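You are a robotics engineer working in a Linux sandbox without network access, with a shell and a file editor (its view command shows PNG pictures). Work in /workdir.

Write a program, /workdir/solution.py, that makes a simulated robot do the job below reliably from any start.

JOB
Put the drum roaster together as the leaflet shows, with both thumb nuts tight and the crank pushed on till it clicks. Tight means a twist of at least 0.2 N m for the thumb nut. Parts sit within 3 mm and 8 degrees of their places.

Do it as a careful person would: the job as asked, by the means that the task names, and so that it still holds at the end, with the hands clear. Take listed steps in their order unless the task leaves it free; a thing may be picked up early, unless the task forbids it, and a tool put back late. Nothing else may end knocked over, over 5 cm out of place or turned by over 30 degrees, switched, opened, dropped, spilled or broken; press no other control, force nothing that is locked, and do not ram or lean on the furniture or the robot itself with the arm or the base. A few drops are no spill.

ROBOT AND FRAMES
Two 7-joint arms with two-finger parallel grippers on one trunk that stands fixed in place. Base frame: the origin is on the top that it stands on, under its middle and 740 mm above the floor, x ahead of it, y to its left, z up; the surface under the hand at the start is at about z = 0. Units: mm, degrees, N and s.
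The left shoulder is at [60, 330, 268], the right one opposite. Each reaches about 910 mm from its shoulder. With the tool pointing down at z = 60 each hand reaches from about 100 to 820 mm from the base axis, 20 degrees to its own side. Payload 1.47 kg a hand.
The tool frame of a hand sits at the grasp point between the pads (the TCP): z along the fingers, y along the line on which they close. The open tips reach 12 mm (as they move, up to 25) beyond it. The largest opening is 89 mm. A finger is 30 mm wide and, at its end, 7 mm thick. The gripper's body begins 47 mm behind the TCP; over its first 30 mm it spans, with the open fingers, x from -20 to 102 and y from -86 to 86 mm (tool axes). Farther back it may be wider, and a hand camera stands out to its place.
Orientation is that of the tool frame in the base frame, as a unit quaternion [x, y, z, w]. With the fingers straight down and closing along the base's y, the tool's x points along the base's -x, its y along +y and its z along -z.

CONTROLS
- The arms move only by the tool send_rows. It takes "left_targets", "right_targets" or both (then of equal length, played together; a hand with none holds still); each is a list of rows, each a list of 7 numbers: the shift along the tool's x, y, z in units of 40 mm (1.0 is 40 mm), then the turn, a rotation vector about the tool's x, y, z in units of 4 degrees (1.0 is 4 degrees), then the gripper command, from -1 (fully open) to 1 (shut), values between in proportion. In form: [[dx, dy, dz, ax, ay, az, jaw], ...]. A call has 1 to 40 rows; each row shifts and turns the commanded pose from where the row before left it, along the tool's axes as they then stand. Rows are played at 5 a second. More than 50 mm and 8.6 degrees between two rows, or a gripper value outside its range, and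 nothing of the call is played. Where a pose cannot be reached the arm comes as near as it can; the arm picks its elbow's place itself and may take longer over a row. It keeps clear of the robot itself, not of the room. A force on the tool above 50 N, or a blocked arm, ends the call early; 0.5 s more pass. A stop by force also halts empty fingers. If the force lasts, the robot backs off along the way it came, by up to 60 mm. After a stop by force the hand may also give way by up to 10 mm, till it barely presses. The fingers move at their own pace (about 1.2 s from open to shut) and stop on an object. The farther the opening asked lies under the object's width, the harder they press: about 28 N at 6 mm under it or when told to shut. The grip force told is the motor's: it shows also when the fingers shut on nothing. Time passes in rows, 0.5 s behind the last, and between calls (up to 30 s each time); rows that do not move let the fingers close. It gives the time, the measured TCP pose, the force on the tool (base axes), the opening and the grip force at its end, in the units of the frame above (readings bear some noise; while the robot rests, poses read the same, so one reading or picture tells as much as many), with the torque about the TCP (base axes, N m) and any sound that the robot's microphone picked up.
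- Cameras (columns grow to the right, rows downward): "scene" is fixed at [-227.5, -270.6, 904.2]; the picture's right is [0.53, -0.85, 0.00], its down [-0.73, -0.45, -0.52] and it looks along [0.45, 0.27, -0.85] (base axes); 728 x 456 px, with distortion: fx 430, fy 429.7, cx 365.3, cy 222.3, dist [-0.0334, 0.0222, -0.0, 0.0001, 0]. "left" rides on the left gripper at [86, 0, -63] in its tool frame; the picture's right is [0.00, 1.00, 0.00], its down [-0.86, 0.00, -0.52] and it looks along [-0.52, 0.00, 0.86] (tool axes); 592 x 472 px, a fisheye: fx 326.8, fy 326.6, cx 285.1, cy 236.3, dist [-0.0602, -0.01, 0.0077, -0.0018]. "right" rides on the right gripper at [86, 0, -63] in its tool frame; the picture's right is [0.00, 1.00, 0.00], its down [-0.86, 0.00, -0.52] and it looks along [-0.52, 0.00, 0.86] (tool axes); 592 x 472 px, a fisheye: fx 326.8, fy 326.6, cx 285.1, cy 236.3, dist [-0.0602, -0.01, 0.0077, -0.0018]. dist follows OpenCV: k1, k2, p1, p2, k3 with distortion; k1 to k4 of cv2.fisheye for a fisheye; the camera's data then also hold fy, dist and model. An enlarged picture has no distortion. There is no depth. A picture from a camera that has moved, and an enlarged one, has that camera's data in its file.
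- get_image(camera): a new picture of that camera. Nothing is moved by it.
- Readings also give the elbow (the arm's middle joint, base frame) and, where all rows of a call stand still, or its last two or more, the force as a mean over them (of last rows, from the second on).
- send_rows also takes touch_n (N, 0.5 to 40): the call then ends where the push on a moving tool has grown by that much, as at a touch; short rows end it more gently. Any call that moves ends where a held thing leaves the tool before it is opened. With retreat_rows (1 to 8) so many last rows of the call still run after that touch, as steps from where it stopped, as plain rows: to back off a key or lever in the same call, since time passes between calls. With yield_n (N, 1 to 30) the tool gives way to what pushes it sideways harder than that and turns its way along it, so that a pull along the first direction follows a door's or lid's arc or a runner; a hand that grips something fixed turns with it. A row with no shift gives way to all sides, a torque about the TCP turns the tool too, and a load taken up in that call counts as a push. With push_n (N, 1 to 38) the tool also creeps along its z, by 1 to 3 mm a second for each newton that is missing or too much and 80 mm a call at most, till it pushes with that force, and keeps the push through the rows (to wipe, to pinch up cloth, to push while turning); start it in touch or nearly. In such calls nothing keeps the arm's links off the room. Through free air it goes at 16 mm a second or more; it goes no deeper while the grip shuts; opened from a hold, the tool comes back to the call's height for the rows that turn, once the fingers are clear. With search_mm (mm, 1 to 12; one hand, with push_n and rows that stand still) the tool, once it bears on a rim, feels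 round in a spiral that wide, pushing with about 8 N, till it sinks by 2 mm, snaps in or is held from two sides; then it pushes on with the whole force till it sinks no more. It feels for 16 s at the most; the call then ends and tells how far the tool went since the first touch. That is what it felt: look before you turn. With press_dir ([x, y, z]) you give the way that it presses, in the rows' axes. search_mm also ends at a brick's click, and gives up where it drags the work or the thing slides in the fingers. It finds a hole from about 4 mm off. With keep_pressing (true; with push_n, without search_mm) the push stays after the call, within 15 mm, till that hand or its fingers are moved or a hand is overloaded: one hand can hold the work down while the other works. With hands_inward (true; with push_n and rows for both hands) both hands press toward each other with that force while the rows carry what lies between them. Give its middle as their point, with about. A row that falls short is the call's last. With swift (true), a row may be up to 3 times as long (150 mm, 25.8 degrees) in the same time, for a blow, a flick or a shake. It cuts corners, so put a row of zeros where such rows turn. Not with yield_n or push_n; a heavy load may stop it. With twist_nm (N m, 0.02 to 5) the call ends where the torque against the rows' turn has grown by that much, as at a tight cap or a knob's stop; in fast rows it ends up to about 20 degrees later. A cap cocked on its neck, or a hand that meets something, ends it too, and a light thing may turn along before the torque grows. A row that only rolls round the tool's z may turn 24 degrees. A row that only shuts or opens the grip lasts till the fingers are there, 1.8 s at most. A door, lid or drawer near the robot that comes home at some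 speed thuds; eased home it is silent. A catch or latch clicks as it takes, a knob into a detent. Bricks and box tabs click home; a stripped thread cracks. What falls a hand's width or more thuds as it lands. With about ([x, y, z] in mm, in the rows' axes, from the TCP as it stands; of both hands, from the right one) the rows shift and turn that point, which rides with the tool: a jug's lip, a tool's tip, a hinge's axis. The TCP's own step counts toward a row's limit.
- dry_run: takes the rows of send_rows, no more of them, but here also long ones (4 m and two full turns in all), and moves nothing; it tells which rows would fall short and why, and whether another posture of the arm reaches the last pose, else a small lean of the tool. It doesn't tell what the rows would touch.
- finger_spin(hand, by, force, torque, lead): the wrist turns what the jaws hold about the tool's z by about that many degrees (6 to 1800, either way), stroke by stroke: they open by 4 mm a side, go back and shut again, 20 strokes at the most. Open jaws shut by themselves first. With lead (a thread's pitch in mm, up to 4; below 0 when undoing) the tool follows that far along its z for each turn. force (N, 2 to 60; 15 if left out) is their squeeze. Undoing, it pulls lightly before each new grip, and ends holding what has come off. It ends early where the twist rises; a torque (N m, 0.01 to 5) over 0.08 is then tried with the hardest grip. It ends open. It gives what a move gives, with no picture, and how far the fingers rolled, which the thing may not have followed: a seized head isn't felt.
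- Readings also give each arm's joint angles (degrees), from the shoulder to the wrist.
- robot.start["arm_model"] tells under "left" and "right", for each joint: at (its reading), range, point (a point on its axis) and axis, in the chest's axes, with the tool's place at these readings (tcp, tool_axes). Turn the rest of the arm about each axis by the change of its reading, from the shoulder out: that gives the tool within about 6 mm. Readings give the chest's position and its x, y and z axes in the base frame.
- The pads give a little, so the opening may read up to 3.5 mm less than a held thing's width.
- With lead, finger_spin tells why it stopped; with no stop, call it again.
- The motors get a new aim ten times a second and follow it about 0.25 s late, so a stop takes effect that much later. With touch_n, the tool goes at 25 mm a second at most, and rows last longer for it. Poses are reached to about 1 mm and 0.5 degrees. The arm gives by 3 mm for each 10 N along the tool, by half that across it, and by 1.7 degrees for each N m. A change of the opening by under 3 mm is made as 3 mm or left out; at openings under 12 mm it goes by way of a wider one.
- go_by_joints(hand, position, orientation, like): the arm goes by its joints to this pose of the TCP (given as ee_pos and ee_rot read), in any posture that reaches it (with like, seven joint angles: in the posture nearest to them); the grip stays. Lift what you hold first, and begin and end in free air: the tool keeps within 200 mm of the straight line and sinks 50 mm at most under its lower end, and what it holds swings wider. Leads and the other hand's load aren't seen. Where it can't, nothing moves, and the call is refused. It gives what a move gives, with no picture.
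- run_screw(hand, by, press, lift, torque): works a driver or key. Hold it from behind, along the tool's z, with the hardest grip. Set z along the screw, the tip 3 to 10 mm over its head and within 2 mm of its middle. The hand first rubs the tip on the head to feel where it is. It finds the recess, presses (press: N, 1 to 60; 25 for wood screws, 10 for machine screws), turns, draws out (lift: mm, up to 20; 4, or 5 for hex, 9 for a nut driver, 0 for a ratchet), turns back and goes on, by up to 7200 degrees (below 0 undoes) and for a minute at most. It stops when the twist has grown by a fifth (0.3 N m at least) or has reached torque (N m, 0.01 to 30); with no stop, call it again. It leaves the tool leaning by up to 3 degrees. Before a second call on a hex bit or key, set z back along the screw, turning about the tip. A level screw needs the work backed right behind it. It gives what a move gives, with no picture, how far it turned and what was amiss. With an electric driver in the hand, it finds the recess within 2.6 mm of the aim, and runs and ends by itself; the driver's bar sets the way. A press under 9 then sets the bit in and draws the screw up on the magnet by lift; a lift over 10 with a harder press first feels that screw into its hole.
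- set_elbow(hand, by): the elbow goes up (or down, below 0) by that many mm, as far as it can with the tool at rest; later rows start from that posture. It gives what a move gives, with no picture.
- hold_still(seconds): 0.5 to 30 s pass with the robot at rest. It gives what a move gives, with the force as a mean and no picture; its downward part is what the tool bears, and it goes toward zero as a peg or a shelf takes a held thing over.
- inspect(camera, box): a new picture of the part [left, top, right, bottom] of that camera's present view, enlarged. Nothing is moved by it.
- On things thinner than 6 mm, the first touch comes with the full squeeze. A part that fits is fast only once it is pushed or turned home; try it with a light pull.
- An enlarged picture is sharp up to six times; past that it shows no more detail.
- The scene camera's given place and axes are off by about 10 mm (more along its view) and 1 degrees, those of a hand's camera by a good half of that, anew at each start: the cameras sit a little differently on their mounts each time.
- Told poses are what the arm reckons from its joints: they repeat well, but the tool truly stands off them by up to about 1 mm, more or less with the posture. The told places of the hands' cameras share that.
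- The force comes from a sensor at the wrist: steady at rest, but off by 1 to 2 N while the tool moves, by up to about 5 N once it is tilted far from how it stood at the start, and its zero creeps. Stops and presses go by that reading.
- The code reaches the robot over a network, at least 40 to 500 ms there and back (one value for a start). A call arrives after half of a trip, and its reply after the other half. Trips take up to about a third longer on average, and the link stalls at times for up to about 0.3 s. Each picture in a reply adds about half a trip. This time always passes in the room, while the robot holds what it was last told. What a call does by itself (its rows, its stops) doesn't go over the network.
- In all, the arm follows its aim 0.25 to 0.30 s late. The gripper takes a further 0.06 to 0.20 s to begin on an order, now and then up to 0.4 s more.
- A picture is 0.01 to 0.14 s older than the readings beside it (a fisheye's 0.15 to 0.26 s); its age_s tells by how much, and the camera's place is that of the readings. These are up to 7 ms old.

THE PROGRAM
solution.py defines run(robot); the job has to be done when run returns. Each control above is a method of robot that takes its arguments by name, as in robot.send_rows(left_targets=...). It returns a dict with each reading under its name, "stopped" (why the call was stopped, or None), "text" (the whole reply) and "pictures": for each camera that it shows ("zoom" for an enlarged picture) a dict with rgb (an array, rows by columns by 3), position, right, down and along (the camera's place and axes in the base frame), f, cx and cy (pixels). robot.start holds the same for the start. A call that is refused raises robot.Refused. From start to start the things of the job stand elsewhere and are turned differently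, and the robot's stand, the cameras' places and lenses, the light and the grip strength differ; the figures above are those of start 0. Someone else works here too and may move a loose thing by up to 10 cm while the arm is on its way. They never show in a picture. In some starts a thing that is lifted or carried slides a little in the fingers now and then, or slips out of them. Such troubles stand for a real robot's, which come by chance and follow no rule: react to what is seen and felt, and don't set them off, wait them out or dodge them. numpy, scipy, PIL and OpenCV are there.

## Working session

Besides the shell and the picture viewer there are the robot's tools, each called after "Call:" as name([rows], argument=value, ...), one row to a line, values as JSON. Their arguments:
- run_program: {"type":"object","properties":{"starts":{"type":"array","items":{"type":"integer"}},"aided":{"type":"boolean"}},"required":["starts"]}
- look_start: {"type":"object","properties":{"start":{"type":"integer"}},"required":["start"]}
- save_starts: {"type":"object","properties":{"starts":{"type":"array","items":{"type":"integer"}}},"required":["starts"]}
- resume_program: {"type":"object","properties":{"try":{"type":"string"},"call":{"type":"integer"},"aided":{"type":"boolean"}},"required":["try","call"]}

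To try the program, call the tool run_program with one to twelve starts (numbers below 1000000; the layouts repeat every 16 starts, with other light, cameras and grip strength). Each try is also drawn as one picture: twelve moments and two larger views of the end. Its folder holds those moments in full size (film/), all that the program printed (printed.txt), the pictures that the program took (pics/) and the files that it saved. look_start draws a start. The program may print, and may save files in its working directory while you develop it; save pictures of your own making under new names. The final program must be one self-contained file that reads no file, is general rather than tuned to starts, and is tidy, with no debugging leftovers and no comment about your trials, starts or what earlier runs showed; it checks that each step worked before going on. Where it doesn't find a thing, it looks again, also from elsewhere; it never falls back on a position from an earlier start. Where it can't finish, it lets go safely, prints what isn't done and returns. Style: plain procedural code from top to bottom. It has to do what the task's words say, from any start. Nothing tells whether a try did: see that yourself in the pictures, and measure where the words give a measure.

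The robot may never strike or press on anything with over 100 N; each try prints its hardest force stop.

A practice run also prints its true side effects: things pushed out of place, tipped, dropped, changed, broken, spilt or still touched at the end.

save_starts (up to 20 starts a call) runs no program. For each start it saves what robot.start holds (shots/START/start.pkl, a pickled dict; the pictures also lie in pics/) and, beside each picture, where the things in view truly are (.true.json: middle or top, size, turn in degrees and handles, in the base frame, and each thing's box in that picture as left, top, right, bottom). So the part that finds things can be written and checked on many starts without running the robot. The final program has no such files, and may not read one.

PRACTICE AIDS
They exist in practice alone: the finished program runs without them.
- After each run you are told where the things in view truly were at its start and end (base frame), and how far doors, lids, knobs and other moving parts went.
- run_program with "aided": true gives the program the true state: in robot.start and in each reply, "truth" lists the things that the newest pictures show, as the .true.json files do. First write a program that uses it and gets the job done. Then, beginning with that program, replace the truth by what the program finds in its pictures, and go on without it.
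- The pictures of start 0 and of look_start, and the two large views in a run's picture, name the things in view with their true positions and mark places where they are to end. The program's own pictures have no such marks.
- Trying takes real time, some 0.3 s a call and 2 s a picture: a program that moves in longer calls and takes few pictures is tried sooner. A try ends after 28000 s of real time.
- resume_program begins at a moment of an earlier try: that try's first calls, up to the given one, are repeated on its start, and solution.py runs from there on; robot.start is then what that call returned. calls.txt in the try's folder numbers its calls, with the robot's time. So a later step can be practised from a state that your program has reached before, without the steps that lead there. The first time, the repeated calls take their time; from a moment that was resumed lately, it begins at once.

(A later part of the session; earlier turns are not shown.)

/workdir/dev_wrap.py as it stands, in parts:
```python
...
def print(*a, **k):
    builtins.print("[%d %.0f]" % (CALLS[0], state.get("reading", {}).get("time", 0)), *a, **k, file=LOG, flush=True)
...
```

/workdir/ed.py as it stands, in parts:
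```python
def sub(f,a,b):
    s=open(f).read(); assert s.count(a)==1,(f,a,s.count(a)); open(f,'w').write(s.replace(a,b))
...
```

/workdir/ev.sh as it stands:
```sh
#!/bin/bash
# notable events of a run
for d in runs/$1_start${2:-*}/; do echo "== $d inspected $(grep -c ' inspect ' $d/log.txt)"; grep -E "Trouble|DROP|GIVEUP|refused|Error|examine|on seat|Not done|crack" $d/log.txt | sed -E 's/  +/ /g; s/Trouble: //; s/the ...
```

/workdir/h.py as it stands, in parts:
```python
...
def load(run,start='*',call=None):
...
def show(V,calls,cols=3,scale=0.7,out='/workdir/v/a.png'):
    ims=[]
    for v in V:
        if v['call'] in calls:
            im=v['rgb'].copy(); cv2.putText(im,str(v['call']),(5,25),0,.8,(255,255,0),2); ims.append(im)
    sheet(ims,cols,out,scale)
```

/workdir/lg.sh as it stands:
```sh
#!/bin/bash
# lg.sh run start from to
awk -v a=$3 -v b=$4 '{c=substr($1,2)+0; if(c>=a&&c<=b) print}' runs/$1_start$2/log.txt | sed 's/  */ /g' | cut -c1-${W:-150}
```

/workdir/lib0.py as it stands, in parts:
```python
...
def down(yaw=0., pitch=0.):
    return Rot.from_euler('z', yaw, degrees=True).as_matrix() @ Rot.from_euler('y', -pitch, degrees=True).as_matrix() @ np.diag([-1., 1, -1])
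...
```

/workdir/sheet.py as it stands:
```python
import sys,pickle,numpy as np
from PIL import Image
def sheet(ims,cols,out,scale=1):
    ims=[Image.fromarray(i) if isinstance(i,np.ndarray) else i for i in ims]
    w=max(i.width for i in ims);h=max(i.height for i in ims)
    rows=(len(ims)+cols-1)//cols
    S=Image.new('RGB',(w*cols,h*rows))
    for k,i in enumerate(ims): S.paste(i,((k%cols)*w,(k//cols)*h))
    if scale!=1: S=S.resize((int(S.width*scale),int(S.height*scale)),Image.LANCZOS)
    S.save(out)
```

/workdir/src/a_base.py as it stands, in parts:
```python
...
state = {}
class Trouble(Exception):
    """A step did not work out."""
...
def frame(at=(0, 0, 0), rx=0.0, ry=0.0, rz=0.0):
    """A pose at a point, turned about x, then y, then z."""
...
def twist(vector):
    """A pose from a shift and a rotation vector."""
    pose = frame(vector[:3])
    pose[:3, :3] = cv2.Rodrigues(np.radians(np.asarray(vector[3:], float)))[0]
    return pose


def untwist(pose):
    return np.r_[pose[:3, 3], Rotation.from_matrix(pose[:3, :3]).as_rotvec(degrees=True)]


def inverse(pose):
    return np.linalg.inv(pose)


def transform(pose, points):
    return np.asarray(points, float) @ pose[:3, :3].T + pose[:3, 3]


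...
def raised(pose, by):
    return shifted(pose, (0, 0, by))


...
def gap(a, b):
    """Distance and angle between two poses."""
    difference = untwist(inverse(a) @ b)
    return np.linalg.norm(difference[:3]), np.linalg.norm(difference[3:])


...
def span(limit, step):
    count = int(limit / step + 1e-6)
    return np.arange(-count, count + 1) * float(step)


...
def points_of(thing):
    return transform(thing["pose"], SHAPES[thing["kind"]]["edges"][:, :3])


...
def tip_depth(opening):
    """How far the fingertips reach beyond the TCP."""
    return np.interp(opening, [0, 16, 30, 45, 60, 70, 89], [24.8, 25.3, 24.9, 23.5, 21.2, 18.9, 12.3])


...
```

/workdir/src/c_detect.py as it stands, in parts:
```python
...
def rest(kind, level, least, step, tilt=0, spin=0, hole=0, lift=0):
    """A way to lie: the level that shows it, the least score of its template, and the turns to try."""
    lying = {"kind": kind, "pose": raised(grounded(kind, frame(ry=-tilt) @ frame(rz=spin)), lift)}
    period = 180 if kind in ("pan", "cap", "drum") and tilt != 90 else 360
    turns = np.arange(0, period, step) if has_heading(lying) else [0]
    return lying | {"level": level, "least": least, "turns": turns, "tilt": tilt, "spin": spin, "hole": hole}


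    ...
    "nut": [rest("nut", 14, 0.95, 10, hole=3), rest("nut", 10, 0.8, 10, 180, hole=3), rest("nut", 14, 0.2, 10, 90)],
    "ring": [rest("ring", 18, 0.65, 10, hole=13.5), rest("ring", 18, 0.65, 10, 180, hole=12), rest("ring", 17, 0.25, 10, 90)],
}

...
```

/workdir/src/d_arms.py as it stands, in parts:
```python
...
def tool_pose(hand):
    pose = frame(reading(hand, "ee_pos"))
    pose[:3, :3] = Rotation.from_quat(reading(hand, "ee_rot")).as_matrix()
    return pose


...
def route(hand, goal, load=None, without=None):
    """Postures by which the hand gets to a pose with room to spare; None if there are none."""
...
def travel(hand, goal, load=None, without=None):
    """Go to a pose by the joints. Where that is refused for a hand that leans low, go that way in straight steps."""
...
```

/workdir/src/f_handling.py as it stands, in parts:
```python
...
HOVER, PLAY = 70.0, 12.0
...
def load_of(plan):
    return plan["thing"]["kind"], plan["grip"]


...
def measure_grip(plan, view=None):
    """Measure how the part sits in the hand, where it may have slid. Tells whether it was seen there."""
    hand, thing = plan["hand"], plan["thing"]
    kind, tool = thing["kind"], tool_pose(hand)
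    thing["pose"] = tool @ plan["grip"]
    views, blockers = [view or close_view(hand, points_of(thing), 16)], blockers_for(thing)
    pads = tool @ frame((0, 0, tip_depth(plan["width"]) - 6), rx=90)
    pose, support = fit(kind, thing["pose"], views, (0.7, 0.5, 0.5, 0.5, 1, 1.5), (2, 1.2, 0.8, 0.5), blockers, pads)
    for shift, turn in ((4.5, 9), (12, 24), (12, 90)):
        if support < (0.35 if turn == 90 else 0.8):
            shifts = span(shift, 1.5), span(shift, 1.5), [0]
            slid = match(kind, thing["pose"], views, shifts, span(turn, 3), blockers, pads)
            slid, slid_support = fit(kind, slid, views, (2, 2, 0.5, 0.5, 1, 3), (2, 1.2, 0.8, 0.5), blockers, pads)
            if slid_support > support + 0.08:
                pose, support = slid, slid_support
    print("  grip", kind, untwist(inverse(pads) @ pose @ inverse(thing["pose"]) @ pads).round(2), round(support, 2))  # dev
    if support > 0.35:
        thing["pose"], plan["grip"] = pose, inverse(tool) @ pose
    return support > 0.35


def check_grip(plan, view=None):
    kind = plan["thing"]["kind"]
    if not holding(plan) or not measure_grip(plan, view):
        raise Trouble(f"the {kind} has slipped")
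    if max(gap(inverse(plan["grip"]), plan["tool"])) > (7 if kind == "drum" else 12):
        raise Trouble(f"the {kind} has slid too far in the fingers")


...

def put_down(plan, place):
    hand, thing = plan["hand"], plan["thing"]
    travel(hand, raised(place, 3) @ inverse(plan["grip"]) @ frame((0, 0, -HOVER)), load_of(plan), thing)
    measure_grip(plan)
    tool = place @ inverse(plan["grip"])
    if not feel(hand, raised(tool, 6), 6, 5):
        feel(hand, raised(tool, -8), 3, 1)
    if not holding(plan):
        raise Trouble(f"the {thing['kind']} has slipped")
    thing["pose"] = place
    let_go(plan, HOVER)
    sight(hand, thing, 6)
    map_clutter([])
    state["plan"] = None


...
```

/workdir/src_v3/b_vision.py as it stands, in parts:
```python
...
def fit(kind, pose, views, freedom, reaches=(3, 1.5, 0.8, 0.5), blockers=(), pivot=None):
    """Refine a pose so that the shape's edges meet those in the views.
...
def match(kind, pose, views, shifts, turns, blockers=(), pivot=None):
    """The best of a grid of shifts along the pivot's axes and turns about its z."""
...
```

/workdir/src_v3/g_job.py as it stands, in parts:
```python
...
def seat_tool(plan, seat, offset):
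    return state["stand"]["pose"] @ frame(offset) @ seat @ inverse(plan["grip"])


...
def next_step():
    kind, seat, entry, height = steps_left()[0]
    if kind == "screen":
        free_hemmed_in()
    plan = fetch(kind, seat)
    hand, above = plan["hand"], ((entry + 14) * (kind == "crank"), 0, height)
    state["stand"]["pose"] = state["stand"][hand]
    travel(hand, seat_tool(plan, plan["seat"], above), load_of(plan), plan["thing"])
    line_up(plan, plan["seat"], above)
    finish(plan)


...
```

```bash
cd /workdir && W=230 ./lg.sh 033 65 278 345
```

```text
[278 621] . go_b l 0 [398.0, -165.5, 270.0] F [-0.1, 0.4, -0.1] T [-0.04, -0.03, 0.0] w 7.9 [ 52 25 5 77 -2 78 -38] [ 53 25 4 77 -2 78 -39]
[279 623] . go_b l 0 [553.6, 284.3, 354.1] F [-0.6, 0.1, -0.1] T [0.0, -0.06, 0.01] w 7.9 [ 4 4 2 92 -1 84 -20] [ 4 4 2 92 -1 84 -19]
[280 626] . go_b l 0 [329.7, 599.2, 398.1] F [-0.2, -0.1, 0.2] T [0.04, -0.04, 0.0] w 7.9 [-43 -17 -2 106 0 91 0] [-45 -17 0 107 0 91 0]
[281 628] . send l 2 [328.9, 599.2, 398.0] F [-0.5, -0.1, 0.0] T [0.03, -0.08, 0.0] w 7.9 
[282 630] . send r 3 [328.9, -599.3, 397.4] F [0.8, 0.3, 0.2] T [-0.04, 0.12, 0.0] w 33.5 
[283 632] . go_b r 0 [432.9, -402.6, 141.0] F [0.5, 0.5, 0.3] T [-0.08, 0.07, -0.01] w 33.5 [-12 -10 1 143 0 47 -23] [-11 -10 0 143 0 47 -23]
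[284 634] . send r 2 [432.9, -403.0, 141.3] F [0.4, 0.5, 0.4] T [-0.06, 0.06, 0.0] w 33.5 
[285 634] sight drum [ 0.09 0.16 -0.11 -0. 0.14 0.68] 0.62
[286 638] . send r 11 {'touch_n': 6} [432.2, -402.2, 96.3] F [0.9, 0.2, 0.4] T [-0.02, 0.13, 0.0] w 33.5 
[287 638] sight drum [ 0.12 -0.12 -0.19 -0. 0.06 -0.05] 0.64
[288 641] . send r 7 {'touch_n': 6} [431.9, -402.1, 70.3] F [0.8, 0.3, 0.9] T [-0.05, 0.11, 0.0] w 33.5 
[289 643] . send r 5 [429.0, -402.5, 70.8] F [1.3, 0.0, 0.8] T [0.0, 0.14, 0.01] w 33.5 
[290 645] . send r 3 [428.9, -402.5, 70.7] F [0.8, -0.2, 0.8] T [0.0, 0.11, 0.01] w 22.0 
[291 647] TRUTH roasting drum [373.0, -415.0, 60.0] -77.0 90
[291 647] . send r 4 [429.0, -402.0, 78.9] F [0.6, 0.4, -3.6] T [0.01, -0.18, 0.0] w 22.0 
[292 650] held roasting drum [-57.9 0.5 18.8 90. ] [ 373. -416. 122.]
[292 650] . send r 7 [429.4, -402.6, 140.6] F [0.8, 0.7, -3.7] T [-0.03, -0.16, 0.0] w 22.0 
[293 650] grip drum [-0.4 0.1 -0.01 -0. 0.18 -0.08] 0.79
[294 652] . go_b r 0 [429.8, -402.4, 269.6] F [0.6, 0.5, -4.0] T [0.0, -0.18, 0.0] w 22.0 [-11 -19 0 129 0 70 -24] [-12 -19 0 129 0 70 -24]
[295 655] . go_b r 0 [329.8, -229.7, 340.2] F [1.0, 0.0, -3.6] T [0.01, -0.12, 0.0] w 22.0 [ 20 -37 0 131 0 86 20] [ 20 -37 0 131 0 86 20]
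[296 658] HELD roasting drum [-20.6 -0.3 66.6 6. ] [ 346. -213. 203.]
[296 658] . go_b r 0 [344.5, -233.6, 269.6] F [0.8, 0.3, -3.8] T [-0.13, 0.12, 0.0] w 21.6 [ 19 -35 0 141 0 74 113] [ 19 -35 0 141 0 74 113]
[297 659] HELD roasting drum [-16.8 0.1 66.5 2. ] [ 350. -210. 185.]
[297 659] . go_b r 0 [348.0, -228.6, 251.0] F [-2.4, 10.3, 23.5] T [0.39, 0.53, 0.01] w 21.2 [ 19 -35 0 144 1 69 113] [ 19 -34 0 147 0 68 113]
[298 660] . send r 2 [348.0, -228.6, 251.0] F [-1.9, 10.4, 22.9] T [0.42, 0.51, 0.02] w 21.2 
[299 662] . send r 4 [348.3, -227.8, 250.7] F [0.3, 1.4, -2.6] T [0.05, 0.23, 0.01] w 21.2 stops so far: 1, the hardest at 53 N stopped in row 4 (right hand): the force on the tool passed its limit at 53 N (the readings are from a
[299 662] Trouble: the right hand did not get through: stopped in row 4 (right hand): the force on the tool passed its limit at 53 N (the readings are from after the stop); the commanded pose is now the measured one.
[299 662] SNAP
[300 664] TRUTH roasting drum [350.0, -209.0, 185.0] 175.0 2
[300 664] . send r 5 [348.2, -228.0, 250.8] F [0.4, 1.0, -2.5] T [-0.04, 0.18, 0.01] w 21.2 stops so far: 1, the hardest at 53 N
[301 666] TRUTH roasting drum [350.0, -210.0, 203.0] 175.0 2
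[301 666] . go_b r 0 [347.4, -228.5, 269.6] F [0.7, 0.1, -3.6] T [-0.1, 0.11, -0.01] w 21.2 [ 18 -35 1 142 1 73 113] [ 18 -35 0 141 1 73 113] stops so far: 1, the hardest at 53 N
[302 670] TRUTH roasting drum [376.0, -415.0, 206.0] -72.0 28
[302 670] . go_b r 0 [429.7, -403.3, 269.5] F [0.9, 0.3, -3.7] T [0.01, -0.11, 0.0] w 9.7 [-10 -19 -1 129 0 70 -24] [-11 -19 0 129 0 70 -24] stops so far: 1, the hardest at 53 N
[303 672] TRUTH roasting drum [367.0, -418.0, 91.0] -74.0 36
[303 672] . go_b r 0 [430.7, -402.2, 145.6] F [2.7, 0.0, 0.1] T [0.0, 0.16, 0.01] w 11.2 [-10 -10 -1 143 -1 48 -24] [-11 -11 0 143 0 48 -24] stops so far: 1, the hardest at 53 N
[304 673] . send r 2 [429.8, -402.3, 145.1] F [1.9, 0.2, -0.2] T [0.0, 0.11, 0.0] w 11.2 stops so far: 1, the hardest at 53 N
[305 673] grip drum [-12.72 -10.48 -0.39 0.08 0.38 -17.76] 0.2
[306 677] TRUTH roasting drum [356.0, -419.0, 80.0] -76.0 44
[306 677] . send r 15 {'touch_n': 6} [429.5, -402.6, 126.5] F [0.9, 0.5, -1.8] T [-0.04, 0.11, 0.0] w 10.8 stops so far: 1, the hardest at 53 N stopped in row 6 (right hand): touch
[307 679] TRUTH roasting drum [360.0, -418.0, 79.0] -76.0 48
[307 679] . send r 3 [429.0, -402.6, 126.6] F [1.3, 0.6, 0.7] T [-0.04, 0.13, -0.01] w 15.1 stops so far: 1, the hardest at 53 N
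[308 682] TRUTH roasting drum [406.0, -411.0, 52.0] -81.0 90
[308 682] TRUTH drum rest [374.0, -417.0, 6.0] -81.0 0
[308 682] . send r 7 [429.7, -402.5, 196.4] F [0.6, 0.3, 0.5] T [-0.04, 0.09, -0.01] w 15.1 stops so far: 1, the hardest at 53 N
[309 682] sight drum [ 6.31 -0.8 0.19 0.01 -0.06 -4.01] 0.25
[309 682] Trouble: the drum is not where it was.
[310 684] . send r 3 [429.6, -402.5, 196.2] F [0.6, 0.4, 0.4] T [-0.05, 0.09, 0.0] w 20.5 stops so far: 1, the hardest at 53 N
[311 687] . go_b r 0 [374.9, -428.1, 266.2] F [0.5, -0.2, 0.6] T [0.06, 0.08, -0.03] w 20.5 [ -7 -36 1 146 -20 64 78] [ -6 -36 0 146 -21 65 78] stops so far: 1, the hardest at 53 N
[312 689] . send r 2 [374.9, -428.3, 266.0] F [0.9, 0.3, 0.6] T [0.0, 0.13, -0.05] w 20.5 stops so far: 1, the hardest at 53 N
[313 692] . send r 3 [374.9, -428.2, 265.9] F [0.9, 0.1, 0.7] T [0.02, 0.14, -0.05] w 88.9 stops so far: 1, the hardest at 53 N
[315 697] . go_b r 0 [382.7, -410.5, 265.7] F [1.0, 0.3, 0.3] T [-0.05, 0.15, 0.02] w 88.9 [-24 -35 -1 145 20 64 -78] [-26 -35 0 145 21 64 -78] stops so far: 1, the hardest at 53 N
[316 698] . send r 2 [382.5, -410.6, 265.9] F [0.9, 0.3, 0.4] T [-0.06, 0.15, 0.02] w 88.9 stops so far: 1, the hardest at 53 N
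[317 698] drum 0 [ 397.7 -412.2 51.7 -0. 0. 9.3] 0.85 0.42
[317 698] drum 0 [ 362.9 -180.3 52.1 -0. 0. 93.6] 0.58 0.22
[317 698] drum 0 [ 397.7 -412.6 45.6 0. -0. 9.3] 0.78 0.27
[317 698] drum 0 [ 364.8 -166.7 44.9 0. -0. 20.2] 0.58 0.11
[318 707] . go_b r 0 [401.4, -400.8, 199.5] F [1.0, 0.1, 0.5] T [0.01, 0.15, -0.05] w 88.9 [ -3 -27 2 150 -23 52 85] [ -2 -27 0 150 -24 53 86] stops so far: 1, the hardest at 53 N
[319 708] . send r 2 [401.3, -400.9, 199.6] F [1.0, 0.2, 0.4] T [-0.02, 0.14, -0.06] w 88.9 stops so far: 1, the hardest at 53 N
[321 713] . go_b r 0 [398.7, -421.8, 199.8] F [0.9, 0.6, 0.4] T [-0.09, 0.14, 0.01] w 88.9 [-23 -26 -2 150 23 52 -85] [-25 -26 0 150 24 53 -86] stops so far: 1, the hardest at 53 N
[322 715] . send r 2 [398.7, -421.7, 199.8] F [1.0, 0.5, 0.3] T [-0.08, 0.15, 0.02] w 88.9 stops so far: 1, the hardest at 53 N
[323 715] examine drum [ 406. -412. 52.] [0. 0. 1.] 0 134
[323 715] SNAP
[323 715] PLAN drum right 22 15 False None
[324 723] . send r 3 [398.7, -421.7, 199.7] F [0.9, 0.5, 0.3] T [-0.08, 0.14, 0.02] w 33.8 stops so far: 1, the hardest at 53 N
[325 725] . go_b r 0 [399.0, -421.5, 269.5] F [0.5, 0.4, 0.6] T [-0.07, 0.09, 0.01] w 33.8 [-24 -30 -2 141 20 64 -80] [-24 -30 -2 141 20 65 -81] stops so far: 1, the hardest at 53 N
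[326 727] . go_b r 0 [465.4, -401.2, 140.9] F [0.8, 0.3, 0.4] T [-0.04, 0.11, 0.0] w 33.8 [-11 -4 1 137 0 47 -20] [-10 -4 0 137 0 47 -19] stops so far: 1, the hardest at 53 N
[327 729] . send r 2 [465.2, -401.3, 141.4] F [0.7, 0.2, 0.4] T [-0.03, 0.1, 0.0] w 33.8 stops so far: 1, the hardest at 53 N
[328 729] sight drum [ 0.17 -0.15 -0.1 -0. 0.1 -0.01] 0.64
[329 733] . send r 11 {'touch_n': 6} [466.2, -401.0, 96.4] F [0.8, 0.3, 0.6] T [-0.04, 0.11, 0.0] w 33.8 stops so far: 1, the hardest at 53 N
[330 733] sight drum [-0.09 0.17 -0.16 -0. 0.06 -0.05] 0.62
[331 736] . send r 7 {'touch_n': 6} [465.7, -401.2, 70.1] F [0.4, 0.2, 0.7] T [-0.03, 0.05, 0.01] w 33.8 stops so far: 1, the hardest at 53 N
[332 738] . send r 5 [462.2, -402.1, 71.1] F [2.8, 0.4, 1.7] T [-0.06, 0.17, 0.04] w 33.8 stops so far: 1, the hardest at 53 N
[333 740] . send r 3 [461.3, -401.8, 70.6] F [0.1, 0.4, 0.6] T [-0.05, 0.14, 0.0] w 22.0 stops so far: 1, the hardest at 53 N
[334 742] TRUTH roasting drum [405.0, -411.0, 59.0] -81.0 89
[334 742] . send r 4 [461.1, -401.6, 78.6] F [0.8, -0.1, -3.8] T [0.07, -0.15, 0.0] w 22.0 stops so far: 1, the hardest at 53 N
[335 745] held roasting drum [-57.5 -0. 19.6 90. ] [ 405. -411. 122.]
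[335 745] . send r 7 [461.9, -401.8, 141.2] F [0.5, 0.0, -3.7] T [0.05, -0.2, 0.0] w 22.0 stops so far: 1, the hardest at 53 N
[336 745] grip drum [-1.08 0.24 -0.27 -0. -0.06 0.07] 0.79
[337 748] . go_b r 0 [462.6, -401.8, 270.0] F [0.9, 0.1, -3.8] T [0.03, -0.15, 0.0] w 22.0 [-10 -13 0 123 0 70 -19] [-11 -13 1 123 0 70 -19] stops so far: 1, the hardest at 53 N
[338 752] HELD roasting drum [-19.4 0.7 67.1 5. ] [ 345. -215. 202.]
[338 752] . go_b r 0 [344.6, -234.2, 269.2] F [-0.6, 0.2, -2.8] T [-0.17, 0.45, 0.1] w 21.6 [ 19 -35 0 141 0 74 114] [ 19 -35 0 141 0 74 114] stops so far: 1, the hardest at 53 N
[339 753] . go_b r 0 [347.7, -228.0, 251.1] F [-3.8, 11.3, 23.4] T [0.42, 0.6, -0.04] w 21.6 [ 19 -34 0 144 1 70 113] [ 19 -34 0 147 0 68 114] stops so far: 1, the hardest at 53 N
[340 754] . send r 2 [347.8, -228.0, 251.1] F [-5.1, 12.7, 23.9] T [0.41, 0.58, -0.05] w 21.6 stops so far: 1, the hardest at 53 N
[341 756] . send r 4 [347.9, -227.7, 250.9] F [0.4, 1.4, -1.8] T [-0.01, 0.23, 0.01] w 21.6 stops so far: 2, the hardest at 55 N stopped in row 4 (right hand): the force on the tool passed its limit at 55 N (the readings are from 
[341 756] Trouble: the right hand did not get through: stopped in row 4 (right hand): the force on the tool passed its limit at 55 N (the readings are from after the stop); the commanded pose is now the measured one.
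[341 756] SNAP
[342 758] . send r 5 [347.9, -228.0, 251.0] F [0.6, 1.3, -2.6] T [-0.02, 0.19, 0.01] w 21.6 stops so far: 2, the hardest at 55 N
[343 760] . go_b r 0 [348.1, -228.3, 270.0] F [0.9, 0.3, -3.7] T [-0.12, 0.13, 0.0] w 21.6 [ 18 -35 0 141 2 73 113] [ 18 -35 0 141 2 73 113] stops so far: 2, the hardest at 55 N
[344 764] TRUTH roasting drum [448.0, -404.0, 201.0] -92.0 3
[344 764] . go_b r 0 [462.1, -401.9, 269.5] F [1.0, 0.3, -3.2] T [-0.04, 0.11, 0.0] w 21.6 [ -9 -13 -1 124 0 69 -19] [-10 -13 0 124 0 69 -19] stops so far: 2, the hardest at 55 N
[345 766] TRUTH roasting drum [459.0, -405.0, 108.0] -93.0 0
[345 766] . go_b r 0 [474.6, -402.4, 175.4] F [0.5, 1.5, 43.8] T [0.1, 0.73, -0.03] w 21.6 [ -9 -6 -1 134 0 52 -19] [-10 -5 0 137 0 48 -19] stops so far: 2, the hardest at 55 N
```

```bash
cd /workdir && cat t20.py; python t20.py | tail -60; tail -5 runs/033_start65/printed.txt | cut -c1-600; W=170 ./ev.sh 033 65; grep -n "HELD" runs/033_start65/log.txt | cut -c1-120
```

```text
import re,glob,pickle,os
for f in sorted(glob.glob('runs/0[23]*_start*/log.txt')):
    L=open(f).read().split('\n'); g=[]
    for l in L:
        m=re.match(r'\[(\d+) \d+\] +grip drum \[([^\]]*)\] ([\d.]+)',l)
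        if m: g.append(round(float(m[2].split()[5]),1))
    if not g or not os.path.exists(f.replace('log.txt','pics.pkl')): continue
    try: d=pickle.load(open(f.replace('log.txt','pics.pkl'),'rb'))
    except Exception: continue
    gf=max(max(r['left_grip_force'],r['right_grip_force']) for r in (pickle.loads(s)['reading'] for s in d['snaps'].values()))
    slips=[re.findall(r'PLAN (\w+)','\n'.join(L[:i]))[-1:] for i,l in enumerate(L) if 'Trouble' in l and 'left the tool' in l]
    print(f[5:-8],'grip',gf,'rot',g[:3],'slips',' '.join(sum(slips,[])))
020_start2 grip 27.5 rot [-0.1] slips 
020_start20 grip 28.2 rot [-0.5] slips 
020_start3 grip 28.0 rot [-0.1] slips 
020_start9 grip 28.0 rot [-0.2] slips 
022_start32 grip 28.2 rot [-0.3, -0.5, -0.1] slips 
022_start33 grip 27.7 rot [0.0, -0.2, -0.1] slips 
022_start34 grip 0.2 rot [0.1, -0.0, -0.1] slips 
022_start35 grip 0.2 rot [0.3, -0.2, -0.1] slips 
022_start6 grip 1.8 rot [-0.4, -0.3, -0.0] slips 
023_start41 grip 27.8 rot [-0.2, -0.3, -0.1] slips 
023_start43 grip 27.6 rot [-0.4, -0.2, 0.1] slips 
023_start44 grip 17.3 rot [-0.4, -4.3, -0.1] slips 
024_start37 grip 27.9 rot [0.1, -0.1, 0.1] slips 
024_start39 grip 22.7 rot [0.2, -0.0, 0.1] slips 
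024_start40 grip 28.3 rot [-0.1, -0.1, 0.1] slips 
024_start42 grip 28.8 rot [-0.0, -0.3, -0.0] slips 
024_start45 grip 27.8 rot [-0.2, 0.0, -0.1] slips 
025_start39 grip 18.6 rot [0.1, -3.1, -0.1] slips 
025_start43 grip 23.1 rot [-0.3, -0.2, -0.0] slips 
025_start44 grip 21.3 rot [-0.1, -0.2, -0.1] slips 
025_start47 grip 1.2 rot [-0.1, -0.1, 0.0] slips 
029_start46 grip 22.7 rot [-0.1, -0.3, -0.1] slips cap crank crank
030_start48 grip 0.1 rot [-0.1, -0.1, -0.1] slips 
030_start49 grip 22.7 rot [-0.2, -0.1, 0.0] slips burner ring ring
030_start50 grip 28.2 rot [-11.5, 0.0, -0.0] slips burner
030_start51 grip 0.2 rot [-0.3, -0.0, -0.0] slips 
030_start52 grip 28.5 rot [-0.4, -0.1, -0.0] slips 
031_start53 grip 22.1 rot [-0.4, -0.3, -0.2] slips 
031_start54 grip 0.2 rot [0.1, -0.2, -0.1] slips 
031_start55 grip 1.1 rot [0.1, -3.7, -0.1] slips pan burner burner
031_start56 grip 0.1 rot [-0.3, -0.1, -0.0] slips 
031_start57 grip 24.9 rot [-0.4, -0.3, -0.0] slips 
032_start58 grip 0.2 rot [-0.3, -0.2, -0.0] slips 
032_start59 grip 1.5 rot [-0.1, -0.1, -0.0] slips cap cap
032_start60 grip 27.6 rot [-0.4, -0.2, -0.0] slips 
032_start61 grip 0.2 rot [0.0, -0.1, -0.0] slips 
032_start62 grip 0.2 rot [-0.4, -0.1, -0.1] slips 
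033_start63 grip 0.2 rot [-0.5, -0.2, 0.1] slips 
033_start64 grip 16.6 rot [-0.2, -0.1, -0.1] slips pan pan crank
033_start65 grip 27.8 rot [-0.1, -17.8, 0.1] slips pan pan
033_start66 grip 1.3 rot [-0.1, 0.1, -0.0] slips pan
033_start67 grip 0.1 rot [-0.2, 0.0, -0.1] slips 
== runs/033_start65/ inspected 4
[81 172] SLIP was stopped
[94 198] on seat pan [ 3.68 1.86 7.19 0.85 4.05 -1.88] 0.15
[94 198] askew on seat pan [ 10. 8. 9. 17. -4. -19.] 245
[128 297] SLIP was stopped
[149 347] examine pan [183. -23. 9.] [0. 0. 1.] 0 502
[299 662] the right hand did not get through: stopped in row 4 (right hand): the force on the tool passed its limit at 53 N (the readings are from after the stop); the co
[309 682] the drum is not where it was.
[323 715] examine drum [ 406. -412. 52.] [0. 0. 1.] 0 134
[341 756] the right hand did not get through: stopped in row 4 (right hand): the force on the tool passed its limit at 55 N (the readings are from after the stop); the co
[351 774] the drum is not where it was.
[426 946] the drum is nowhere to be seen.
[498 1114] the drum is nowhere to be seen.
[570 1285] the drum is nowhere to be seen.
[573 1296] Not done: drum, cap, cap, nut, nut, crank
375:[296 658] HELD roasting drum [-20.6  -0.3  66.6   6. ] [ 346. -213.  203.]
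377:[297 659] HELD roasting drum [-16.8   0.1  66.5   2. ] [ 350. -210.  185.]
435:[338 752] HELD roasting drum [-19.4   0.7  67.1   5. ] [ 345. -215.  202.]
```

```bash
cd /workdir && W=200 ./lg.sh 033 65 346 351; cat > t21.py <<'E'
from h import *
V=load(33,65,341)
print([(v['call'],v['rgb'].shape) for v in V if 290<v['call']<352])
show(V,[293,305,336,347],cols=2,scale=0.7)
E
python t21.py
```

```text
[346 767] . send r 2 [474.4, -402.5, 175.4] F [0.5, 1.5, 43.7] T [0.1, 0.75, -0.02] w 21.6 stops so far: 2, the hardest at 55 N
[347 767] grip drum [-13.17 -9.66 0.4 -0.18 0.3 -86.09] 0.34
[348 770] . send r 21 {'touch_n': 6} [475.8, -402.4, 175.4] F [0.4, 0.5, -1.3] T [0.01, 0.12, 0.0] w 21.6 stops so far: 3, the hardest at 55 N stopped in row 2 (right hand): the force on the tool pass
[349 772] . send r 3 [476.2, -402.4, 175.3] F [0.6, -0.3, 3.1] T [-0.07, 0.12, 0.0] w 26.3 stops so far: 3, the hardest at 55 N
[350 774] . send r 7 [473.8, -402.2, 244.5] F [0.9, 0.1, 0.4] T [-0.01, 0.14, 0.0] w 25.9 stops so far: 3, the hardest at 55 N
[351 774] TRUTH roasting drum [462.0, -406.0, 109.0] -93.0 0
[351 774] sight drum [-2.86 2.17 0.2 -0.04 0.05 9.84] 0.09
[351 774] Trouble: the drum is not where it was.
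[(293, (592, 592, 3)), (305, (592, 592, 3)), (309, (592, 592, 3)), (314, (472, 592, 3)), (317, (472, 592, 3)), (320, (592, 592, 3)), (323, (592, 592, 3)), (328, (592, 592, 3)), (330, (592, 592, 3)), (336, (592, 592, 3)), (347, (592, 592, 3)), (351, (592, 592, 3))]
```

View /workdir/v/a.png

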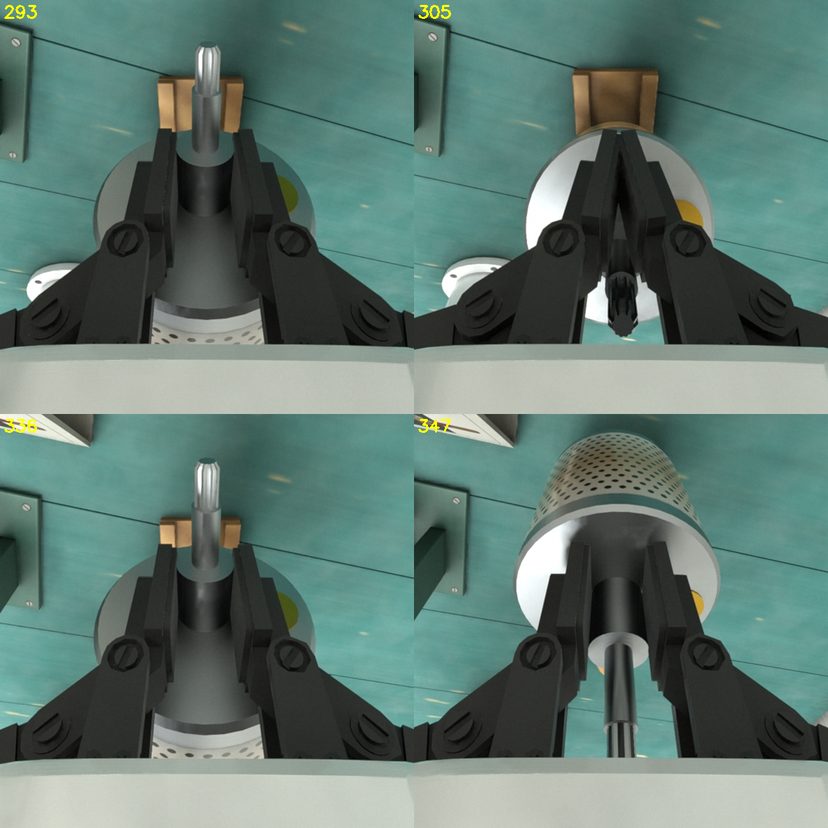

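```bash
cd /workdir && cp -r src src_v4 && cat > t21.py <<'E'
from h import *
V=load(33,65,341)
plan=state['plan']; grip0=plan['grip']
for v in V:
    if v['call'] in (305,347,336):
        tool=v['tool']; pose0=tool@grip0
        pads = tool @ frame((0, 0, tip_depth(plan["width"]) - 6), rx=90)
        for shift,st,turn,ts in ((12,1.5,90,3),(24,1.5,90,3),(24,2,90,5),(24,3,96,6)):
            t=time.time()
            slid=match('drum',pose0,[v],(span(shift,st),span(shift,st),[0]),span(turn,ts),[],pads)
            slid,s=fit('drum',slid,[v],(2, 2, 0.5, 0.5, 1, 3), (2, 1.2, 0.8, 0.5),[],pads)
            s2=fit('drum',slid,[v],(2, 2, 1, 3, 3, 3), (3,2, 1.2, 0.8, 0.5),[],pads)[1]
            print(v['call'],shift,st,ts,untwist(inverse(pads)@slid@inverse(pose0)@pads).round(1),round(s,2),round(s2,2),(inverse(tool)@slid)[:3,3],round(time.time()-t,1))
        print([transform(inverse(tool),t['centre']) for t in v['truth'] if t['name']=='roasting drum'])
E
python t21.py
```

```text
305 12 1.5 3 [-12.4  11.7   0.1  -0.    0.2 -65.4] 0.14 0.16 [-39.43   0.08  90.71] 0.5
305 24 1.5 3 [-24.7  -5.4  -0.2   0.   -0.1 -33. ] 0.33 0.36 [-79.64   0.65  49.85] 1.2
305 24 2 5 [-23.8  -3.1  -0.3   0.1  -0.1 -29.5] 0.3 0.39 [-80.79   0.72  48.77] 0.5
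305 24 3 6 [-23.9  -3.   -0.2   0.   -0.1 -29.4] 0.31 0.38 [-80.95   0.67  48.71] 0.3
[array([-65.04,   0.91,  55.88])]
336 12 1.5 3 [-0.1  0.1 -0.  -0.  -0.  -0. ] 0.81 0.81 [-65.84   0.35  19.65] 0.6
336 24 1.5 3 [-0.1  0.1 -0.  -0.  -0.  -0. ] 0.81 0.81 [-65.84   0.35  19.65] 1.4
336 24 2 5 [-0.1  0.1 -0.  -0.  -0.  -0. ] 0.81 0.81 [-65.84   0.35  19.65] 0.5
336 24 3 6 [-0.1  0.1 -0.  -0.  -0.  -0. ] 0.81 0.81 [-65.84   0.35  19.65] 0.3
[array([-57.52,  -0.02,  19.55])]
347 12 1.5 3 [-13.2  -9.7   0.4  -0.2   0.3 -86.1] 0.34 0.61 [-17.23  -0.16  75.08] 0.6
347 24 1.5 3 [-16.   -9.6   0.1   0.2   0.3 -88.7] 0.68 0.68 [-17.07  -0.07  75.22] 1.4
347 24 2 5 [-16.   -9.6   0.1   0.2   0.3 -88.7] 0.68 0.68 [-17.07  -0.06  75.21] 0.6
347 24 3 6 [-16.   -9.6   0.    0.2   0.3 -88.7] 0.68 0.66 [-17.1   -0.06  75.27] 0.3
[array([-17.21,   0.58,  67.05])]
```

```bash
cd /workdir && cat ed.py && cat > e1.py <<'E'
from ed import *
sub('f_handling','''    for shift, turn in ((4.5, 9), (12, 24), (12, 90)):
        if support < (0.35 if turn == 90 else 0.8):''','''    for shift, turn, enough in ((4.5, 9, 0.8), (12, 24, 0.8), (24, 96, 0.35)):
        if support < enough:''')
sub('f_handling','''def put_down(plan, place):
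    hand, thing = plan["hand"], plan["thing"]
    travel(hand, raised(place, 3) @ inverse(plan["grip"]) @ frame((0, 0, -HOVER)), load_of(plan), thing)
    measure_grip(plan)
    tool = place @ inverse(plan["grip"])
    if not feel''','''def carry(plan, goal):
    """Bring a held part to a tool pose. The drum goes high enough to clear the stand even if it swings down."""
    hand, thing, grip = plan["hand"], plan["thing"], plan["grip"]
    for pose in (tool_pose(hand), goal) if thing["kind"] == "drum" else ():
        tops = [raised(pose, z - pose[2, 3]) for z in (350, 320, 290)]
        top = next((top for top in tops if route(hand, top, load_of(plan), thing)), tool_pose(hand))
        travel(hand, top, load_of(plan), thing)
        if measure_grip(plan) and gap(grip, plan["grip"])[1] > 15:
            raise Trouble("the drum has swung in the fingers")
    travel(hand, goal, load_of(plan), thing)


def setting_tool(plan, place):
    """The tool pose for putting a part down. One that has swung too far to be held level comes down on its edge."""
    tool, swing = place @ inverse(plan["grip"]), untwist(plan["grip"] @ plan["tool"])[4]
    foot = frame(place[:3, 3] * (1, 1, 0))
    tip = foot @ twist(np.r_[0, 0, 0, tool[:3, 1] * (swing - np.clip(swing, -45, 45))]) @ inverse(foot)
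    points = points_of(plan["thing"] | {"pose": place})
    return raised(tip @ tool, points[:, 2].min() - transform(tip, points)[:, 2].min())


def put_down(plan, place):
    hand, thing = plan["hand"], plan["thing"]
    carry(plan, raised(setting_tool(plan, place), 3) @ frame((0, 0, -HOVER)))
    measure_grip(plan)
    tool = setting_tool(plan, place)
    if not feel''')
sub('g_job','''    hand, above = plan["hand"], ((entry + 14) * (kind == "crank"), 0, height)
    state["stand"]["pose"] = state["stand"][hand]
    travel(hand, seat_tool(plan, plan["seat"], above), load_of(plan), plan["thing"])
''','''    above = (entry + 14) * (kind == "crank"), 0, height
    state["stand"]["pose"] = state["stand"][plan["hand"]]
    carry(plan, seat_tool(plan, plan["seat"], above))
''')
sub('c_detect','''rest("ring", 18, 0.65, 10, 180, hole=12), rest("ring", 17, 0.25, 10, 90)],''','''rest("ring", 18, 0.65, 10, 180, hole=12),
             rest("ring", 17, 0.25, 10, 90)],''')
E
python e1.py; grep -n "travel(" src/*.py x_*.py | cut -c1-150
```

```text
def sub(f,a,b):
    s=open(f).read(); assert s.count(a)==1,(f,a,s.count(a)); open(f,'w').write(s.replace(a,b))
def swap(f,name,text):
    """replace a top-level def"""
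    import re
    s=open(f).read()
    m=re.search(r'^def %s\(.*?(?=^\S|\Z)'%name,s[:],re.S|re.M)
    a=s.index('def %s('%name) if s.startswith('def %s('%name) else s.index('\ndef %s('%name)+1
    m=re.search(r'\n\n\n',s[a:]); b=a+m.start() if m else len(s)
    open(f,'w').write(s[:a]+text.strip('\n')+(s[b:] or '\n') if text.strip() else s[:a]+s[b+3:])
src/d_arms.py:321:def travel(hand, goal, load=None, without=None):
src/d_arms.py:343:    travel(hand, goal)
src/d_arms.py:351:        travel(hand, pose)
src/f_handling.py:377:    travel(hand, raised(place, 3) @ inverse(plan["grip"]) @ frame((0, 0, -HOVER)), load_of(plan), thing)
src/g_job.py:199:    travel(hand, seat_tool(plan, plan["seat"], above), load_of(plan), plan["thing"])Traceback (most recent call last):
  File "/workdir/e1.py", line 2, in <module>
    sub('f_handling','''    for shift, turn in ((4.5, 9), (12, 24), (12, 90)):
    ~~~^^^^^^^^^^^^^^^^^^^^^^^^^^^^^^^^^^^^^^^^^^^^^^^^^^^^^^^^^^^^^^^^^^^^^^^
            if support < (0.35 if turn == 90 else 0.8):''','''    for shift, turn, enough in ((4.5, 9, 0.8), (12, 24, 0.8), (24, 96, 0.35)):
            ^^^^^^^^^^^^^^^^^^^^^^^^^^^^^^^^^^^^^^^^^^^^^^^^^^^^^^^^^^^^^^^^^^^^^^^^^^^^^^^^^^^^^^^^^^^^^^^^^^^^^^^^^^^^^^^^^^^^^^^^^^^^^^^^
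            if support < enough:''')
            ^^^^^^^^^^^^^^^^^^^^^^^^
  File "/workdir/ed.py", line 2, in sub
    s=open(f).read(); assert s.count(a)==1,(f,a,s.count(a)); open(f,'w').write(s.replace(a,b))
      ~~~~^^^
FileNotFoundError: [Errno 2] No such file or directory: 'f_handling'
```

```bash
cd /workdir && cat > e1.py <<'E'
from ed import *
F,G,C='src/f_handling.py','src/g_job.py','src/c_detect.py'
sub(F,'''    for shift, turn in ((4.5, 9), (12, 24), (12, 90)):
        if support < (0.35 if turn == 90 else 0.8):''','''    for shift, turn, enough in ((4.5, 9, 0.8), (12, 24, 0.8), (24, 96, 0.35)):
        if support < enough:''')
sub(F,'''def put_down(plan, place):
    hand, thing = plan["hand"], plan["thing"]
    travel(hand, raised(place, 3) @ inverse(plan["grip"]) @ frame((0, 0, -HOVER)), load_of(plan), thing)
    measure_grip(plan)
    tool = place @ inverse(plan["grip"])
    if not feel''','''def carry(plan, goal):
    """Bring a held part to a tool pose. The drum stays above that, high enough to clear the stand if it swings down."""
    hand, thing, load = plan["hand"], plan["thing"], load_of(plan)

    def high_above(pose):
        tops = [raised(pose, z - pose[2, 3]) for z in (350, 320, 290)]
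        return next((top for top in tops if route(hand, top, load, thing)), pose)

    if thing["kind"] == "drum":
        travel(hand, high_above(tool_pose(hand)), load, thing)
        goal = high_above(goal)
    travel(hand, goal, load, thing)


def setting_tool(plan, place):
    """The tool pose for putting a part down. One that has swung too far to be held level comes down on its edge."""
    tool, swing = place @ inverse(plan["grip"]), untwist(plan["grip"] @ plan["tool"])[4]
    foot = frame(place[:3, 3] * (1, 1, 0))
    tip = foot @ twist(np.r_[0, 0, 0, tool[:3, 1] * (swing - np.clip(swing, -45, 45))]) @ inverse(foot)
    points = points_of(plan["thing"] | {"pose": place})
    return raised(tip @ tool, points[:, 2].min() - transform(tip, points)[:, 2].min())


def put_down(plan, place):
    hand, thing = plan["hand"], plan["thing"]
    carry(plan, raised(setting_tool(plan, place), 3) @ frame((0, 0, -HOVER)))
    measure_grip(plan)
    tool = setting_tool(plan, place)
    if not feel''')
sub(G,'''    hand, above = plan["hand"], ((entry + 14) * (kind == "crank"), 0, height)
    state["stand"]["pose"] = state["stand"][hand]
    travel(hand, seat_tool(plan, plan["seat"], above), load_of(plan), plan["thing"])
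''','''    above = (entry + 14) * (kind == "crank"), 0, height
    state["stand"]["pose"] = state["stand"][plan["hand"]]
    carry(plan, seat_tool(plan, plan["seat"], above))
    if kind == "drum":
        check_grip(plan)
''')
sub(C,'''rest("ring", 18, 0.65, 10, 180, hole=12), rest("ring", 17, 0.25, 10, 90)],''','''rest("ring", 18, 0.65, 10, 180, hole=12),
             rest("ring", 17, 0.25, 10, 90)],''')
E
python e1.py; grep SNAP runs/033_start65/log.txt | head -20 | tr '\n' ' '; R=033_start65:323 ./build.sh
```

```text
[67 111] SNAP [81 172] SNAP [94 198] SNAP [116 269] SNAP [128 297] SNAP [149 347] SNAP [174 410] SNAP [200 461] SNAP [222 507] SNAP [248 557] SNAP [277 618] SNAP [299 662] SNAP [323 715] SNAP [341 756] SNAP [426 946] SNAP [498 1114] SNAP [573 1296] SNAP 2096 lines
```

Call:
resume_program(try="033_start65", call=323, aided=true)

```text
start 65: the program ran to its end; ended at 1586 s after 252 calls; force stops 1, the hardest at 53 N; side effects: none; picture: runs/034_start65/film.png
truly, at the start (base frame, mm): chaff pan middle [154.0, -6.0, 9.0], turned 79.0 degrees; spirit burner middle [171.0, -163.0, 21.0], turned 89.0 degrees; flame ring middle [134.0, -537.0, 9.0], turned -177.0 degrees; wind screen middle [401.0, 61.0, 48.0], turned -9.0 degrees; roasting drum middle [373.0, -415.0, 52.0], turned -77.0 degrees; bearing cap middle [284.0, 131.0, 7.0], turned -20.0 degrees; bearing cap middle [383.0, -12.0, 7.0], turned -24.0 degrees; thumb nut middle [259.0, -69.0, 7.0], turned -164.0 degrees; thumb nut middle [230.0, -131.0, 7.0], turned -20.0 degrees; roaster crank middle [194.0, -413.0, 11.0], turned -58.0 degrees; drum rest middle [365.0, -417.0, 6.0], turned -77.0 degrees; leaflet middle [571.0, -121.0, 133.0], turned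 -94.0 degrees
truly, at the end (base frame, mm): chaff pan middle [350.0, -169.0, 15.0], turned -95.0 degrees; spirit burner middle [351.0, -169.0, 30.0], turned -66.0 degrees; flame ring middle [352.0, -169.0, 51.0], turned 172.0 degrees; wind screen middle [394.0, -173.0, 54.0], turned -95.0 degrees; roasting drum middle [349.0, -176.0, 125.0], turned -5.0 degrees; bearing cap middle [358.0, -84.0, 132.0], turned -95.0 degrees; bearing cap middle [343.0, -254.0, 132.0], turned -94.0 degrees; thumb nut middle [376.0, -86.0, 146.0], turned 109.0 degrees; thumb nut middle [361.0, -255.0, 146.0], turned 44.0 degrees; roaster crank middle [337.0, -298.0, 98.0], turned 175.0 degrees; ring burr middle [338.0, 716.0, 13.0], turned -95.0 degrees; mill hopper middle [476.0, 744.0, 28.0], turned -95.0 degrees; grounds drawer middle [333.0, 415.0, 22.0], turned -95.0 degrees; burr spindle middle [477.0, 412.0, 67.0], turned -95.0 degrees; drum rest middle [378.0, -416.0, 6.0], turned -87.0 degrees
```

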